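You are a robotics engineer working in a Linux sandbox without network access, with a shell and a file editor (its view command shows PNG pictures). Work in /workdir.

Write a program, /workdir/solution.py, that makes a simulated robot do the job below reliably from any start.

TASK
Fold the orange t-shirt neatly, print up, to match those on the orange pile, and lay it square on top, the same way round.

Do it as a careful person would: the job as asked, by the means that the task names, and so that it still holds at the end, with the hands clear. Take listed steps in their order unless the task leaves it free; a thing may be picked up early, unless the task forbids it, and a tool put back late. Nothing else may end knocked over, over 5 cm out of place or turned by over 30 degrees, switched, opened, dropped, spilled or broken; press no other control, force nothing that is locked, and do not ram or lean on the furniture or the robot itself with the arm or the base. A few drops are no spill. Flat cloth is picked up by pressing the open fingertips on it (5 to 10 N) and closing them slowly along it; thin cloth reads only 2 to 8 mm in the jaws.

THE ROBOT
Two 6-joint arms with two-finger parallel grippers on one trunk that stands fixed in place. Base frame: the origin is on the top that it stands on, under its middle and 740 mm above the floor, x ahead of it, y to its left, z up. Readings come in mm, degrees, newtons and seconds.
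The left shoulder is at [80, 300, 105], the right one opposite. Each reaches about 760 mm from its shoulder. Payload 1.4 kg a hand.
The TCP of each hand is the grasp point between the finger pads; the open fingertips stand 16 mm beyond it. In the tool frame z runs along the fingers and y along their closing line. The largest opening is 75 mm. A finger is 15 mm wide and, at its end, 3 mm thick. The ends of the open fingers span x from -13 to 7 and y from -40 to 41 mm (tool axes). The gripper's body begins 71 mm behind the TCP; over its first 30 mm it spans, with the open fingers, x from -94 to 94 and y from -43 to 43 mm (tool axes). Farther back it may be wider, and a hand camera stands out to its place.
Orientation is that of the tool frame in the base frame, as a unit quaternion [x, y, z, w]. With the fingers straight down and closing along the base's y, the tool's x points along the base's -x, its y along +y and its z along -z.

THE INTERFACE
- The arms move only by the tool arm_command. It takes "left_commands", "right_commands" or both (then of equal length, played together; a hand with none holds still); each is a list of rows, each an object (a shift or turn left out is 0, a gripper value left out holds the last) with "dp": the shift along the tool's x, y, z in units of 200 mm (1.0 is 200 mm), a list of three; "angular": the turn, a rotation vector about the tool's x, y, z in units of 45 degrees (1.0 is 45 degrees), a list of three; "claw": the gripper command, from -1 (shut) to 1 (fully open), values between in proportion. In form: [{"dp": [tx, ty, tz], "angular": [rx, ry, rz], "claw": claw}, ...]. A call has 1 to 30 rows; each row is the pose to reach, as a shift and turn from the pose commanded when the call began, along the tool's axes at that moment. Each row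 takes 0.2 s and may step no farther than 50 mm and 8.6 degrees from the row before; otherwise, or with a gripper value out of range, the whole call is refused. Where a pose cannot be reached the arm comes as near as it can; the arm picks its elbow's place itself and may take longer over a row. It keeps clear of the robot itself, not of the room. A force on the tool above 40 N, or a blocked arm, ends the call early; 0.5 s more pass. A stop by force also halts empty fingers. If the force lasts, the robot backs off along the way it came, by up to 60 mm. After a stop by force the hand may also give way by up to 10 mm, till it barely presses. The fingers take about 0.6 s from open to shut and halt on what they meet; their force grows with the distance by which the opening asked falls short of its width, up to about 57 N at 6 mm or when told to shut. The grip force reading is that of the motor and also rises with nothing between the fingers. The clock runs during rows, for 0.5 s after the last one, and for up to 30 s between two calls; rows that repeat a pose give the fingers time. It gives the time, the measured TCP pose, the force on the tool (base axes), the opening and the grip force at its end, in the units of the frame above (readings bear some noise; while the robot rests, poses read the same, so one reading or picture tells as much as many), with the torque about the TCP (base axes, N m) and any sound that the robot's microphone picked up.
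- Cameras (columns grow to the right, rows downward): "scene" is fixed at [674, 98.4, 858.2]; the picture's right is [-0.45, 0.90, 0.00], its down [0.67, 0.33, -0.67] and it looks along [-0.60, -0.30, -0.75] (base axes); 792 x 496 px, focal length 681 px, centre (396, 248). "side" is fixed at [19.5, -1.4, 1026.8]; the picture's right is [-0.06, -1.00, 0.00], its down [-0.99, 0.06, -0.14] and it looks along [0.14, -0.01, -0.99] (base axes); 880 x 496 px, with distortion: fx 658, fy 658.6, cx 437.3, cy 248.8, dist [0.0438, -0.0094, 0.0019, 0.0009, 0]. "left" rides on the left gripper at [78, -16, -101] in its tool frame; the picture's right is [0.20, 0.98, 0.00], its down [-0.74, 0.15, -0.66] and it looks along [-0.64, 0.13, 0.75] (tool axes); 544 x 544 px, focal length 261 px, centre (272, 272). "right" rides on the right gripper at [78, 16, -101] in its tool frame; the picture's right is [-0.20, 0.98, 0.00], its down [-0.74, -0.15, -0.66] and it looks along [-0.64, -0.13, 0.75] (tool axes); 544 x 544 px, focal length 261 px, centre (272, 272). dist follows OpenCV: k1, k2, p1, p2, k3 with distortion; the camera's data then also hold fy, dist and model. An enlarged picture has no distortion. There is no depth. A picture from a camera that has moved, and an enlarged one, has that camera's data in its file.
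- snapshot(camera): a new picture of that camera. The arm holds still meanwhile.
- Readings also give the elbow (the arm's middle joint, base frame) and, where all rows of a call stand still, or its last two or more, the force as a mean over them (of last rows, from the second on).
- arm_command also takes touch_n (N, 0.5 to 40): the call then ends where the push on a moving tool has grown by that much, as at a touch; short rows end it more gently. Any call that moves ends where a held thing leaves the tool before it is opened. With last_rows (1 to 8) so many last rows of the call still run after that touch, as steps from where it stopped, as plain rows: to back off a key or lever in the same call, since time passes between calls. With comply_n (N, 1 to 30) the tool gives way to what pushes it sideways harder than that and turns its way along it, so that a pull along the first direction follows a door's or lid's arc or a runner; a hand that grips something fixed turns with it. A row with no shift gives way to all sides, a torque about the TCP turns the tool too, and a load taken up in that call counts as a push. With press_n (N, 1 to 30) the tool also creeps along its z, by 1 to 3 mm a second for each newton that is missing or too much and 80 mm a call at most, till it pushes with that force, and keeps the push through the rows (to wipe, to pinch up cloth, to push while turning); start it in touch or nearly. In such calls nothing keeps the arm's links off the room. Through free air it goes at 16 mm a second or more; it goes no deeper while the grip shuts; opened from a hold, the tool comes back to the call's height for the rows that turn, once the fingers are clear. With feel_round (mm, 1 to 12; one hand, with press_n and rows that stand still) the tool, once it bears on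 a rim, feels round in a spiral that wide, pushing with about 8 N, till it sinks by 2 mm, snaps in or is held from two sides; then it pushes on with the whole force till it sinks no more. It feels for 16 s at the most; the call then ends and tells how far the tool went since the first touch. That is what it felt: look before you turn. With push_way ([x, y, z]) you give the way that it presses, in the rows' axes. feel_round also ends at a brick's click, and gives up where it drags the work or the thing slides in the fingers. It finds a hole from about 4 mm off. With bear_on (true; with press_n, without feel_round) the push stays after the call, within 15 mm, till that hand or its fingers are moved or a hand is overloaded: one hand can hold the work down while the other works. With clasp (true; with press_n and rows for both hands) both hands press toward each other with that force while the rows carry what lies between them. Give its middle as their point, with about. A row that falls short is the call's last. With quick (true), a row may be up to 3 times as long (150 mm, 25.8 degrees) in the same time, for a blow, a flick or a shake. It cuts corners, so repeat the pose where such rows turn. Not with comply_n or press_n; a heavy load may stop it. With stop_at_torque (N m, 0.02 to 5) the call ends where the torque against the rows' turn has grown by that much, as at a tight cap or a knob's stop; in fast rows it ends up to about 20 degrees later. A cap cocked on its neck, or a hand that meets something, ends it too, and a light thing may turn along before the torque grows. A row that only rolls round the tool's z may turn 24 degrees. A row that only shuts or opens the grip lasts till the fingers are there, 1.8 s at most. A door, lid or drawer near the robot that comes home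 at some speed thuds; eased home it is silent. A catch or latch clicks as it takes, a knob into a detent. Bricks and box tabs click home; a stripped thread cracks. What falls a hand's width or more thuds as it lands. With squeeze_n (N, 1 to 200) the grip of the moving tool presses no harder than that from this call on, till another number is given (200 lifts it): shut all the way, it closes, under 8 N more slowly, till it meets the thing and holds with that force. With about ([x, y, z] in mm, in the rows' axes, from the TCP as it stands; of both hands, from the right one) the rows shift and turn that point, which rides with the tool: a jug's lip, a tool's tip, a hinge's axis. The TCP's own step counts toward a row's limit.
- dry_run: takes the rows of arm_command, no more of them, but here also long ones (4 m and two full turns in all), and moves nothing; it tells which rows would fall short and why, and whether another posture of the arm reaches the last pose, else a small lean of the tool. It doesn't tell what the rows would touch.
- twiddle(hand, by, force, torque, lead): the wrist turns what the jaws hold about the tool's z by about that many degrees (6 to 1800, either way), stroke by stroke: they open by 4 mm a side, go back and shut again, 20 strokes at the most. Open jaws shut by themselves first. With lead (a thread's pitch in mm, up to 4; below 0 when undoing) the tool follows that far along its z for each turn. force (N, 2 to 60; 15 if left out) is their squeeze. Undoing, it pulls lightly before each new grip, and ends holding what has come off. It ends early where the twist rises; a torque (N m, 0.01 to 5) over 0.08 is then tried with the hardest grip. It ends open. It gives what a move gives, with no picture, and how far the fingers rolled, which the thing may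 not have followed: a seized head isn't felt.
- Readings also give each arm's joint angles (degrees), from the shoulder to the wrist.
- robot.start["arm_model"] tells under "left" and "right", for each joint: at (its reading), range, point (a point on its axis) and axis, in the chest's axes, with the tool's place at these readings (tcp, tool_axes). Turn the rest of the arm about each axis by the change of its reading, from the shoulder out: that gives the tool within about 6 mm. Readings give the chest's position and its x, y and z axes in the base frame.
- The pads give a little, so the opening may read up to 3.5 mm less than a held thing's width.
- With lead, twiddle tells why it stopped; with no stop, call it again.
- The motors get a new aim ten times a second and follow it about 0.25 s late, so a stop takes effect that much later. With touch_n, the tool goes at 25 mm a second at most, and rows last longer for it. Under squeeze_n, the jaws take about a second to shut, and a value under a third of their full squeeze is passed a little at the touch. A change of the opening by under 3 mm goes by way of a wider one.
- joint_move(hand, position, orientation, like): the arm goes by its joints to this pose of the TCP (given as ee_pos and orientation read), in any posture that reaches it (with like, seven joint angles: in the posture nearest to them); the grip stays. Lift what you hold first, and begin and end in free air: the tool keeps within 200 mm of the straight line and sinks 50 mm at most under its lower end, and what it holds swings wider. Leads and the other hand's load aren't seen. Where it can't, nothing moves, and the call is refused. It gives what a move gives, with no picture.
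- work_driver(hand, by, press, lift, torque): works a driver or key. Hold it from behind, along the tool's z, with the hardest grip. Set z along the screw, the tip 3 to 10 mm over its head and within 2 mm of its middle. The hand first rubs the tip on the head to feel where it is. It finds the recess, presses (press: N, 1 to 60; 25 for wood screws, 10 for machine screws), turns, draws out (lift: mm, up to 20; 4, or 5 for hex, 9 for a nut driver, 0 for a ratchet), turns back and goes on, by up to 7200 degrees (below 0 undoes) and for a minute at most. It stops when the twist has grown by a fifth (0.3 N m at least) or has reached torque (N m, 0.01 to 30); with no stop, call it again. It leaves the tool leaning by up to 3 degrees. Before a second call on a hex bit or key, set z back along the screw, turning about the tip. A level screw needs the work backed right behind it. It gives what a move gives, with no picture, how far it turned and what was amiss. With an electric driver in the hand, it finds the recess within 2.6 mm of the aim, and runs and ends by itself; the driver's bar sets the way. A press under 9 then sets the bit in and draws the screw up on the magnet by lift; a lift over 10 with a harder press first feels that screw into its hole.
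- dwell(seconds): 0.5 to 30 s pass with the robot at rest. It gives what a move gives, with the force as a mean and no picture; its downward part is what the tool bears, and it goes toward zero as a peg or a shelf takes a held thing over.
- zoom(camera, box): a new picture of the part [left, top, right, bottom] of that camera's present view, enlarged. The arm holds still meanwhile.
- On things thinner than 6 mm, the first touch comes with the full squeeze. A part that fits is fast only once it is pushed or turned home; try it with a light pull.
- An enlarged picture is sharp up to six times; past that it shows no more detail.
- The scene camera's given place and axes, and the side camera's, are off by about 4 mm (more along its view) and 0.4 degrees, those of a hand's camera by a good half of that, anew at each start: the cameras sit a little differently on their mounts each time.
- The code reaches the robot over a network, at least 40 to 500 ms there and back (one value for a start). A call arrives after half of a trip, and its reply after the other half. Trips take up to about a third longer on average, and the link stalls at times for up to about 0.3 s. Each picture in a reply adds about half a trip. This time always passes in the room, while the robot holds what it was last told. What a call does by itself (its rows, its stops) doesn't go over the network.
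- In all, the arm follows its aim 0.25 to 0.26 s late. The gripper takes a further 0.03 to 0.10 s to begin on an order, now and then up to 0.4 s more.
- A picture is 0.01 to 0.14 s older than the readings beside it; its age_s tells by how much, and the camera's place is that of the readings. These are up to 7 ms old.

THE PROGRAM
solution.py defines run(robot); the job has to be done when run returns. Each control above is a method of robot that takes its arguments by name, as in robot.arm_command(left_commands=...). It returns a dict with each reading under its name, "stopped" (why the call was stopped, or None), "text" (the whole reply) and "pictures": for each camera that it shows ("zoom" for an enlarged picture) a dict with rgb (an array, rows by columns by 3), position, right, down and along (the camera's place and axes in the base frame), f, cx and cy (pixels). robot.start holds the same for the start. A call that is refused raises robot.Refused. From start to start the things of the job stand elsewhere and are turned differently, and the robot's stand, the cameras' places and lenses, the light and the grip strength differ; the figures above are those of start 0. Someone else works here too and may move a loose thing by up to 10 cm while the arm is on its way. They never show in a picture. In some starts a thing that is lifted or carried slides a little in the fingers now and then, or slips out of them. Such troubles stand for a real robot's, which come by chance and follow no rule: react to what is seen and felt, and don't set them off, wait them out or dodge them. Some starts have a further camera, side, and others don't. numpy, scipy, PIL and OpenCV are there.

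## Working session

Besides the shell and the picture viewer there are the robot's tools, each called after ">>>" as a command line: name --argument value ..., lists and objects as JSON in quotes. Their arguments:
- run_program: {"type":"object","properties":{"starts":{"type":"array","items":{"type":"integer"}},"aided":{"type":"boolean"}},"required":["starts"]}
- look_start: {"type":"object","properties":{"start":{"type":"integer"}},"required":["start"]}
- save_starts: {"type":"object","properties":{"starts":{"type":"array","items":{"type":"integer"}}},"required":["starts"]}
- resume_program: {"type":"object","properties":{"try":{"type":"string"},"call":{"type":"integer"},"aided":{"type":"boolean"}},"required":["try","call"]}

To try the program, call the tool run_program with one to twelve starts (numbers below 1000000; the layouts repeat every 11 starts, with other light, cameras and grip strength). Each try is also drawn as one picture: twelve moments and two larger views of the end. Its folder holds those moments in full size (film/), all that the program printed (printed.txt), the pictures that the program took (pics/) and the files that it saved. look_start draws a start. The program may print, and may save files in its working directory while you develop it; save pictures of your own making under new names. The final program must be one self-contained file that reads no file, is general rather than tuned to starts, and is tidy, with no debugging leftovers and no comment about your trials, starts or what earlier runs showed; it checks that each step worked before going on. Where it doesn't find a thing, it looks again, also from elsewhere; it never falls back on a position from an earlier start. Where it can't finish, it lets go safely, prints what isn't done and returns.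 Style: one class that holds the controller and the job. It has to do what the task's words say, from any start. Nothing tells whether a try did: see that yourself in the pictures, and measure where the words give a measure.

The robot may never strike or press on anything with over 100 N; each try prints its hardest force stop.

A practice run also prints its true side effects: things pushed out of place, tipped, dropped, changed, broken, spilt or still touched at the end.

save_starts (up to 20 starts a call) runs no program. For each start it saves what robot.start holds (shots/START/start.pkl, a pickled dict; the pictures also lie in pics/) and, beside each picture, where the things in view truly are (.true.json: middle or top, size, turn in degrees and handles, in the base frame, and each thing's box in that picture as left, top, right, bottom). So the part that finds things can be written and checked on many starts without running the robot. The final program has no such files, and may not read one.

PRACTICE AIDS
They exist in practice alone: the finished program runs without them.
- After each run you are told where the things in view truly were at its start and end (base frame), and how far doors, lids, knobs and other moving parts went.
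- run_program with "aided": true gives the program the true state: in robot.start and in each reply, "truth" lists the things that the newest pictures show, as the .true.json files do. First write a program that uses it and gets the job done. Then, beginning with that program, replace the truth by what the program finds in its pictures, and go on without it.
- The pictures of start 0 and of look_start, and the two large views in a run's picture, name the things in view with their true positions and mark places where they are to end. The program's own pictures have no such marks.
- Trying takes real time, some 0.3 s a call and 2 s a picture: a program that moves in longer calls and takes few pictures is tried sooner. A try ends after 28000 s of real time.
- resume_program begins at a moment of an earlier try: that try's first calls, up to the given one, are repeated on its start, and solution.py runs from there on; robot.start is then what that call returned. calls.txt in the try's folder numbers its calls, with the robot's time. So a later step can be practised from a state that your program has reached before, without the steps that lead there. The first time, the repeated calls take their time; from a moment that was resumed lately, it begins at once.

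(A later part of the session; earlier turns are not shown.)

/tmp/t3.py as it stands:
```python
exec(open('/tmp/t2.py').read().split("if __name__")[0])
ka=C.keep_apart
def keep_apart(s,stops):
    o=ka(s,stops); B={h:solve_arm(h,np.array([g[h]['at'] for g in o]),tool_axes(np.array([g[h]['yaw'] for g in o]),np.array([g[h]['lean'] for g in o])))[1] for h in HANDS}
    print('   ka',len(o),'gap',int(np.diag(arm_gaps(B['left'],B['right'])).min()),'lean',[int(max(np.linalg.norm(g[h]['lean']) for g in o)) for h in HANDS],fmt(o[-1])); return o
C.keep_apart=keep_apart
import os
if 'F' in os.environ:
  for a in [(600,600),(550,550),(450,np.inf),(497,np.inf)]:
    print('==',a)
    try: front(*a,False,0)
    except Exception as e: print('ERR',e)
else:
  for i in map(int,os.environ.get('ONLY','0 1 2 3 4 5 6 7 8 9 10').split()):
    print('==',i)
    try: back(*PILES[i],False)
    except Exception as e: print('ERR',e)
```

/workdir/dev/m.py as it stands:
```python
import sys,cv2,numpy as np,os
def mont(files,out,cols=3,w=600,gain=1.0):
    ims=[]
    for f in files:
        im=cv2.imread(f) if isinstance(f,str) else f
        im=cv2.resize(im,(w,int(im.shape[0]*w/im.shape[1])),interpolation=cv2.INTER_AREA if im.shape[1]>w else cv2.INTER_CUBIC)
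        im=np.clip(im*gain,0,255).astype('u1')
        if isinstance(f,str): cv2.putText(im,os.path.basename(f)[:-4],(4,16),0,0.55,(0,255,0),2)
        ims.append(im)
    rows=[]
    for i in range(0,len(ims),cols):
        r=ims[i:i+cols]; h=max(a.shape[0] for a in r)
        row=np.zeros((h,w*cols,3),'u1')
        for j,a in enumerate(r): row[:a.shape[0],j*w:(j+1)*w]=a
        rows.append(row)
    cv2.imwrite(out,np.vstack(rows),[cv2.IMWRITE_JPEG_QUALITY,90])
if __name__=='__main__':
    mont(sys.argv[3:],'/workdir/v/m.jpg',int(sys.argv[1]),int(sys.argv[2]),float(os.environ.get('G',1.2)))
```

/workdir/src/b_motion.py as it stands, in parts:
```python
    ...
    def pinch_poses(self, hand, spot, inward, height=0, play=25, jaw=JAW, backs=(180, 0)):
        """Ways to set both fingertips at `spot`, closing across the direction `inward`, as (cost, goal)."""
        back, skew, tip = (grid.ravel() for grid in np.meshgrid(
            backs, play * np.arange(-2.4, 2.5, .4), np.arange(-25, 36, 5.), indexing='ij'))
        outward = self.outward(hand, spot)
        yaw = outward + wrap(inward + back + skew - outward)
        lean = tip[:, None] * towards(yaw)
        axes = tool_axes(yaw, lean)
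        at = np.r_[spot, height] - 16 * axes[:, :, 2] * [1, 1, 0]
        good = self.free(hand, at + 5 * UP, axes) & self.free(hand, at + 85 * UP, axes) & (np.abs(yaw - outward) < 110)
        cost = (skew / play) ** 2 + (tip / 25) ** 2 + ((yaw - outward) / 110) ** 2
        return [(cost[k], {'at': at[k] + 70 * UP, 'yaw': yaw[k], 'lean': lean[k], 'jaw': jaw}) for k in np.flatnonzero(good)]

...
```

```bash
cd /workdir; sed -i 's/np.arange(-25, 36, 5.)/np.arange(-25, 41, 5.)/' src/b_motion.py; SIDE=-1 F=1 python3 /tmp/t3.py | cut -c1-200 | grep -v -E "push|JOINT|attempt|release|^lay|array|gaps" | head -22; cat src/{a_head,b_motion,c_vision,d_job,z_dev}.py > solution.py; cat > dev/lg.sh <<'EOF'
#!/bin/bash
grep -v -E "push/|feel_table|swing|   read |slabs \[|route|floor|/travel|hang_up/|/release " $1/log.txt | sed "s/STAGE \([a-z0-9]*\).*own_corners/STAGE \1/; s/'lies_open.*top_z/top_z/" | cut -c1-${2:-200}
EOF
chmod +x dev/lg.sh
```

```text
== (600, 600)
   bp 0.9 {'left': ([310, 290, 70], -90, [0, 0]), 'right': ([300, -150, 70], 89, [0, 0])} [225, 220]
   bp 4.2 {'left': ([530, 145, 70], -125, [11, 16]), 'right': ([526, -146, 70], -24, [27, -12])} [20, 20]
   bp 3.3 {'left': ([531, -27, 70], -2, [39, -2])} [7]
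   bp 0.9 {'left': ([377, 243, 70], -93, [0, 0]), 'right': ([356, -165, 70], 87, [0, 0])} [304, 231]
   bp 2.2 {'left': ([518, 143, 70], -124, [5, 8]), 'right': ([440, -161, 70], 90, [0, 5])} [17, 191]
   bp 7.0 {'left': ([367, -162, 70], -26, [31, -15]), 'right': ([186, -168, 70], 8, [34, 5])} [9, 154]
   ka 4 gap 67 lean [56, 36] {'left': ([377, -226, 206], -26, [26, -49]), 'right': ([185, -237, 211], 8, [19, 10])}
   ka 7 gap 69 lean [49, 24] {'left': ([382, 95, 33], -26, [-3, -34]), 'right': ([186, 85, 34], 8, [19, 15])}
half [286. 131. -90.]
== (550, 550)
   bp 0.9 {'left': ([310, 290, 70], -90, [0, 0]), 'right': ([300, -150, 70], 89, [0, 0])} [225, 220]
   bp 3.8 {'left': ([481, 146, 70], -125, [8, 12]), 'right': ([476, -146, 70], -24, [27, -12])} [24, 24]
   bp 2.3 {'left': ([484, -35, 70], 3, [34, 1])} [14]
   bp 0.9 {'left': ([356, 233, 70], -93, [0, 0]), 'right': ([335, -176, 70], 87, [0, 0])} [291, 235]
   bp 2.2 {'left': ([477, 143, 70], -117, [9, 17]), 'right': ([416, -174, 70], 89, [0, 10])} [16, 172]
   bp 7.0 {'left': ([345, -172, 70], -26, [31, -15]), 'right': ([164, -178, 70], 8, [34, 5])} [10, 141]
   ka 4 gap 60 lean [53, 36] {'left': ([356, -226, 207], -26, [21, -49]), 'right': ([163, -237, 210], 8, [24, 10])}
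   ka 7 gap 70 lean [47, 28] {'left': ([360, 94, 34], -26, [-3, -29]), 'right': ([163, 85, 34], 8, [24, 15])}
half [264. 131. -90.]
== (450, inf)
   bp 0.9 {'left': ([310, 290, 70], -90, [0, 0]), 'right': ([300, -150, 70], 89, [0, 0])} [225, 220]
```

>>> resume_program --try "013_start18" --call 85 --aided true

```text
start 18: the program ran to its end; ended at 440 s after 158 calls; force stops 1, the hardest at 40 N; side effects: club pile was pushed out of place; picture: runs/024_start18/film.png
truly, at the start (base frame, mm): orange t-shirt middle [207.0, -116.0, 30.0], its own corners (two of the hem, then the upper outer ends) [[134.0, -82.0, 2.0], [191.0, -142.0, 4.0], [180.0, -198.0, 1.0], [169.0, -19.0, 1.0]], the middle of its top edge [301.0, -158.0, 9.0], 18% lying open; folded orange t-shirt middle [248.0, -518.0, 10.0], turned -93.0 degrees; folded orange t-shirt middle [240.0, -520.0, 31.0], turned -91.0 degrees
truly, at the end (base frame, mm): orange t-shirt middle [256.0, -300.0, 59.0], its own corners (two of the hem, then the upper outer ends) [[201.0, -362.0, 83.0], [197.0, -243.0, 76.0], [236.0, -326.0, 61.0], [242.0, -280.0, 52.0]], the middle of its top edge [233.0, -276.0, 108.0], 21% lying open; folded orange t-shirt middle [283.0, -273.0, 31.0], turned -82.0 degrees; folded orange t-shirt middle [296.0, -274.0, 10.0], turned -86.0 degrees
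Trouble 425: stack the right hand cannot reach [ 175. -372.  117.  -52.    7.   20.   26.]
t 439.6
Not done: the shirt does not lie square on the pile.
```

```bash
cd /workdir; dev/lg.sh runs/024_start18 | sed -n '14,90p'; cd runs/024_start18; python3 ../../dev/m.py 3 640 z*_strip_side.jpg z*_drawn_side.jpg z*_drawn_scene.jpg z*_half_side.jpg z*_packet_side.jpg z*_packet_scene.jpg z*_hang_scene.jpg z*_lay1_scene.jpg z*_end_scene.jpg
```

```text
   look make_packet area 136368 print 0
   fit -90 [264.0, 300.0, -87.8] -5.3 8.9 9.3
   NOTE near [-109.4, -111.2] [-106.4, -107.9, -109.5, -109.0, -110.6, -112.1, -111.7, -111.2, -110.7, -110.3, -109.8]
   aim left [-4.6, 4.8]
   aim right [-5.1, -7.2]
#35 pinch/pinch 15 t=231/126 l[486, 159, 34] F[-5, 4, -1] w3.4 r[410, -135, 27] F[-2, -2, -2] w2.2 
   PINCH None ('left', [503, 161], -107, [1, 4]) ('right', [430, -136], 92, [0, 0])
#36 pinch_any/pinch_any 5 t=233/135 r[437, -124, 81] F[-5, -2, 1] w55.4 
#37 pinch/pinch 14 t=237/157 r[409, -135, 29] F[-3, -2, -2] w3.1 
   PINCH None ('right', [430, -136], 92, [0, 0])
#38 fold/fold_far_side 17 t=242/186 l[267, 152, 35] F[4, -2, 1] w3.4 r[345, -137, 30] F[5, 2, 0] w3.1 
   STAGE flap': [[359.0, -169.0, 12.0], [249.0, -182.0, 18.0], [325.0, 179.0, 6.0], [273.0, 168.0, 14.0]], 'lies_open': 0.52, 'neck': [279.0, 278.0, 4.0]}
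   T [[320, -164, 34], [248, -181, 18], [325, 179, 6], [244, 167, 33]] [279, 278, 4] 0.5 40.0
   look fold area 92392 print 0
   measured [266.7, 288.8, -89.0] 473.1 w 196.9 [[-99, -102, -100, -99, -102, -99, -97, -96, -95, -91, -92], [98, 99, 101, 100, 103, 103, 102, 99, 94, 92, 85]]
   STAGE strip': [[320.0, -164.0, 34.0], [248.0, -181.0, 18.0], [325.0, 179.0, 6.0], [244.0, 167.0, 33.0]], 'lies_open': 0.52, 'neck': [279.0, 278.0, 4.0]}
   neat True
   aim left [-4.3, 12.9]
   aim right [-13.5, -23.0]
#52 pinch/pinch 16 t=267/250 l[351, -180, 49] F[-3, 7, -1] w2.5 r[198, -145, 35] F[0, 0, -2] w3.9 
   PINCH None ('left', [345, -173], -34, [24, -16]) ('right', [197, -153], 9, [39, 6])
#53 pinch_any/pinch_any 5 t=269/258 l[353, -182, 83] F[-2, 6, 0] w54.3 
#54 pinch/pinch 15 t=283/320 l[349, -184, 50] F[-5, 8, -1] w2.8 
   PINCH None ('left', [345, -173], -34, [24, -16])
#55 fold_in_half/follow 2 t=285/328 l[361, -186, 56] F[6, -10, 2] w3.1 r[181, -160, 73] F[3, 0, -3] w3.9 
#56 fold_in_half/follow 3 t=286/334 l[370, -209, 123] F[-4, 3, -2] w2.8 r[189, -176, 122] F[0, 0, -2] w3.9 
#57 fold_in_half/follow 2 t=287/340 l[365, -220, 160] F[5, -7, 5] w2.8 r[186, -196, 166] F[0, 0, -3] w3.9 
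#58 fold_in_half/follow 2 t=289/347 l[365, -234, 214] F[-2, 1, 0] w2.8 r[188, -215, 212] F[0, 0, -5] w3.9 
   NOTE drawn [2.7, -157.8] 309 [252.4, 137.9, -89.0] {'right': np.float64(-100.61325018732504), 'left': np.float64(93.44849609465689)}
   STAGE drawn': [[331.0, -212.0, 199.0], [227.0, -228.0, 207.0], [312.0, 31.0, 6.0], [231.0, 16.0, 33.0]], 'lies_open': 0.43, 'neck': [263.0, 129.0, 4.0]}
#63 fold_in_half/follow 3 t=292/364 l[351, -179, 200] F[3, -6, 4] w2.8 r[165, -146, 205] F[2, -2, -4] w3.9 
#64 fold_in_half/follow 3 t=293/370 l[355, -117, 202] F[5, -6, 3] w2.8 r[165, -94, 208] F[2, -2, -3] w3.9 
#65 fold_in_half/follow 3 t=295/377 l[356, -62, 168] F[5, -5, 2] w2.8 r[168, -41, 181] F[2, 1, 2] w3.9 
#66 fold_in_half/follow 7 t=297/385 l[353, -9, 124] F[4, -3, 0] w2.8 r[168, 22, 122] F[1, -5, -2] w3.9 
#67 fold_in_half/follow 3 t=298/392 l[350, 38, 91] F[0, 0, 1] w2.8 r[160, 55, 78] F[2, 3, 0] w3.9 
#68 fold_in_half/follow 3 t=300/398 l[347, 87, 28] F[4, -3, 0] w2.8 r[163, 111, 43] F[0, -6, 1] w3.9 
#69 fold_in_half/follow 1 t=301/403 l[347, 88, 28] F[1, -1, -2] w2.8 r[163, 117, 43] F[1, -3, 3] w3.9 
   STAGE half': [[356.0, 85.0, 12.0], [214.0, 105.0, 41.0], [308.0, 40.0, 5.0], [221.0, 60.0, 19.0]], 'lies_open': 0.28, 'neck': [279.0, 143.0, 4.0]}
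   T [[364, 96, 16], [232, 149, 12], [311, 52, 5], [224, 73, 21]] [286, 157, 4] 0.3 49.0
   look fold area 50072 print 0
   measured [279.5, 171.2, -101.4] 250.5 w 212.2 [[-98, -101, -101, -102, -103, -104, -104, -105, -104, -106, -107, -106, -106, -109, -110, -110, -111, -110, -111], [102, 100, 112, 113, 112, 112, 113,
   STAGE packet': [[364.0, 96.0, 16.0], [232.0, 149.0, 12.0], [311.0, 52.0, 5.0], [224.0, 73.0, 21.0]], 'lies_open': 0.29, 'neck': [286.0, 157.0, 4.0]}
   neat True
   push 73 149 skew -13 lean 5 from [227.5, -544.8, -2.2]
   push 73 149 skew -14 lean 5 from [227.8, -544.2, -1.5]
   push 73 141 skew -18 lean 5 from [261.4, -418.2, 2.5]
   T [[364, 96, 16], [232, 149, 12], [311, 52, 5], [224, 73, 21]] [286, 157, 4] 0.3 49.0
   look stack area 50084 print 0
   measured [280.7, 167.4, -102.1] 245.7 w 212.1 [[-104, -106, -106, -106, -107, -107, -106, -106, -105, -106, -105, -105, -105, -105, -105, -105, -105, -105], [94, 106, 106, 109, 109, 110, 111, 111, 
   neat True
   aim left [0.2, 27.0]
   aim right [0.0, -14.9]
#134 pinch/pinch 16 t=403/539 l[190, 116, 35] F[1, 0, -3] w5.6 r[347, 127, 37] F[-3, -6, -1] w7.6 
   PINCH None ('left', [187, 126], -20, [37, -13]) ('right', [342, 130], 19, [28, 10])
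#137 stack/lay_on_pile 30 t=411/585 l[319, -118, 313] F[-3, 7, -8] w5.3 r[397, -254, 310] F[5, -1, 6] w7.3 
#138 stack/lay_on_pile 6 t=413/595 l[395, -196, 300] F[-5, 8, -8] w5.3 r[412, -354, 300] F[-3, 2, -4] w7.0 
   STAGE hang': [[421.0, -345.0, 287.0], [416.0, -214.0, 297.0], [402.0, -319.0, 238.0], [399.0, -255.0, 234.0]], 'lies_open': 0.11, 'neck': [453.0, -283.0, 279.0]}
#141 lay_on_pile/follow 1 t=415/607 l[401, -206, 286] F[-6, 10, -8] w5.3 r[419, -350, 288] F[-1, 1, -1] w7.0 
#142 lay_on_pile/follow 2 t=416/613 l[401, -202, 271] F[0, 0, 2] w5.3 r[418, -349, 263] F[0, 0, 2] w7.0 
#143 lay_on_pile/follow 3 t=418/621 l[365, -208, 202] F[5, -8, 4] w5.3 r[383, -351, 222] F[5, -3, 2] w7.0 
#144 lay_on_pile/follow 3 t=419/629 l[320, -215, 202] F[-2, 5, -4] w5.3 r[339, -360, 192] F[4, -2, 2] w7.0 
#145 lay_on_pile/follow 3 t=421/640 l[280, -217, 167] F[0, 0, 1] w5.3 r[294, -359, 158] F[4, -2, 1] w7.0 
#146 lay_on_pile/follow 3 t=422/648 l[241, -217, 109] F[1, -4, 1] w5.3 r[254, -363, 115] F[3, -2, 0] w7.0 
#147 lay_on_pile/follow 3 t=424/659 l[209, -229, 79] F[3, -6, 3] w5.3 r[214, -367, 78] F[3, -2, 2] w7.0 
#148 lay_on_pile/follow 1 t=425/666 l[198, -231, 79] F[2, -6, 3] w5.3 r[212, -368, 76] F[3, -2, 3] w7.0 
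   STAGE lay1': [[222.0, -353.0, 68.0], [216.0, -242.0, 62.0], [238.0, -325.0, 54.0], [243.0, -279.0, 52.0]], 'lies_open': 0.19, 'neck': [239.0, -291.0, 102.0]}
   TROUBLE stack the right hand cannot reach [ 175. -372.  117.  -52.    7.   20.   26.]
#151 attempt/recover 3 t=427/684 r[208, -370, 73] F[3, -2, 2] w45.1 
#152 recover/attempt 5 t=429/695 r[200, -375, 191] F[1, 2, -3] w45.1 
#153 attempt/recover 3 t=435/724 l[187, -229, 77] F[1, -3, 1] w45.4 
#154 recover/attempt 3 t=436/731 l[189, -232, 228] F[0, 3, -1] w45.4 
#155 joint_move []
#156 joint_move []
```

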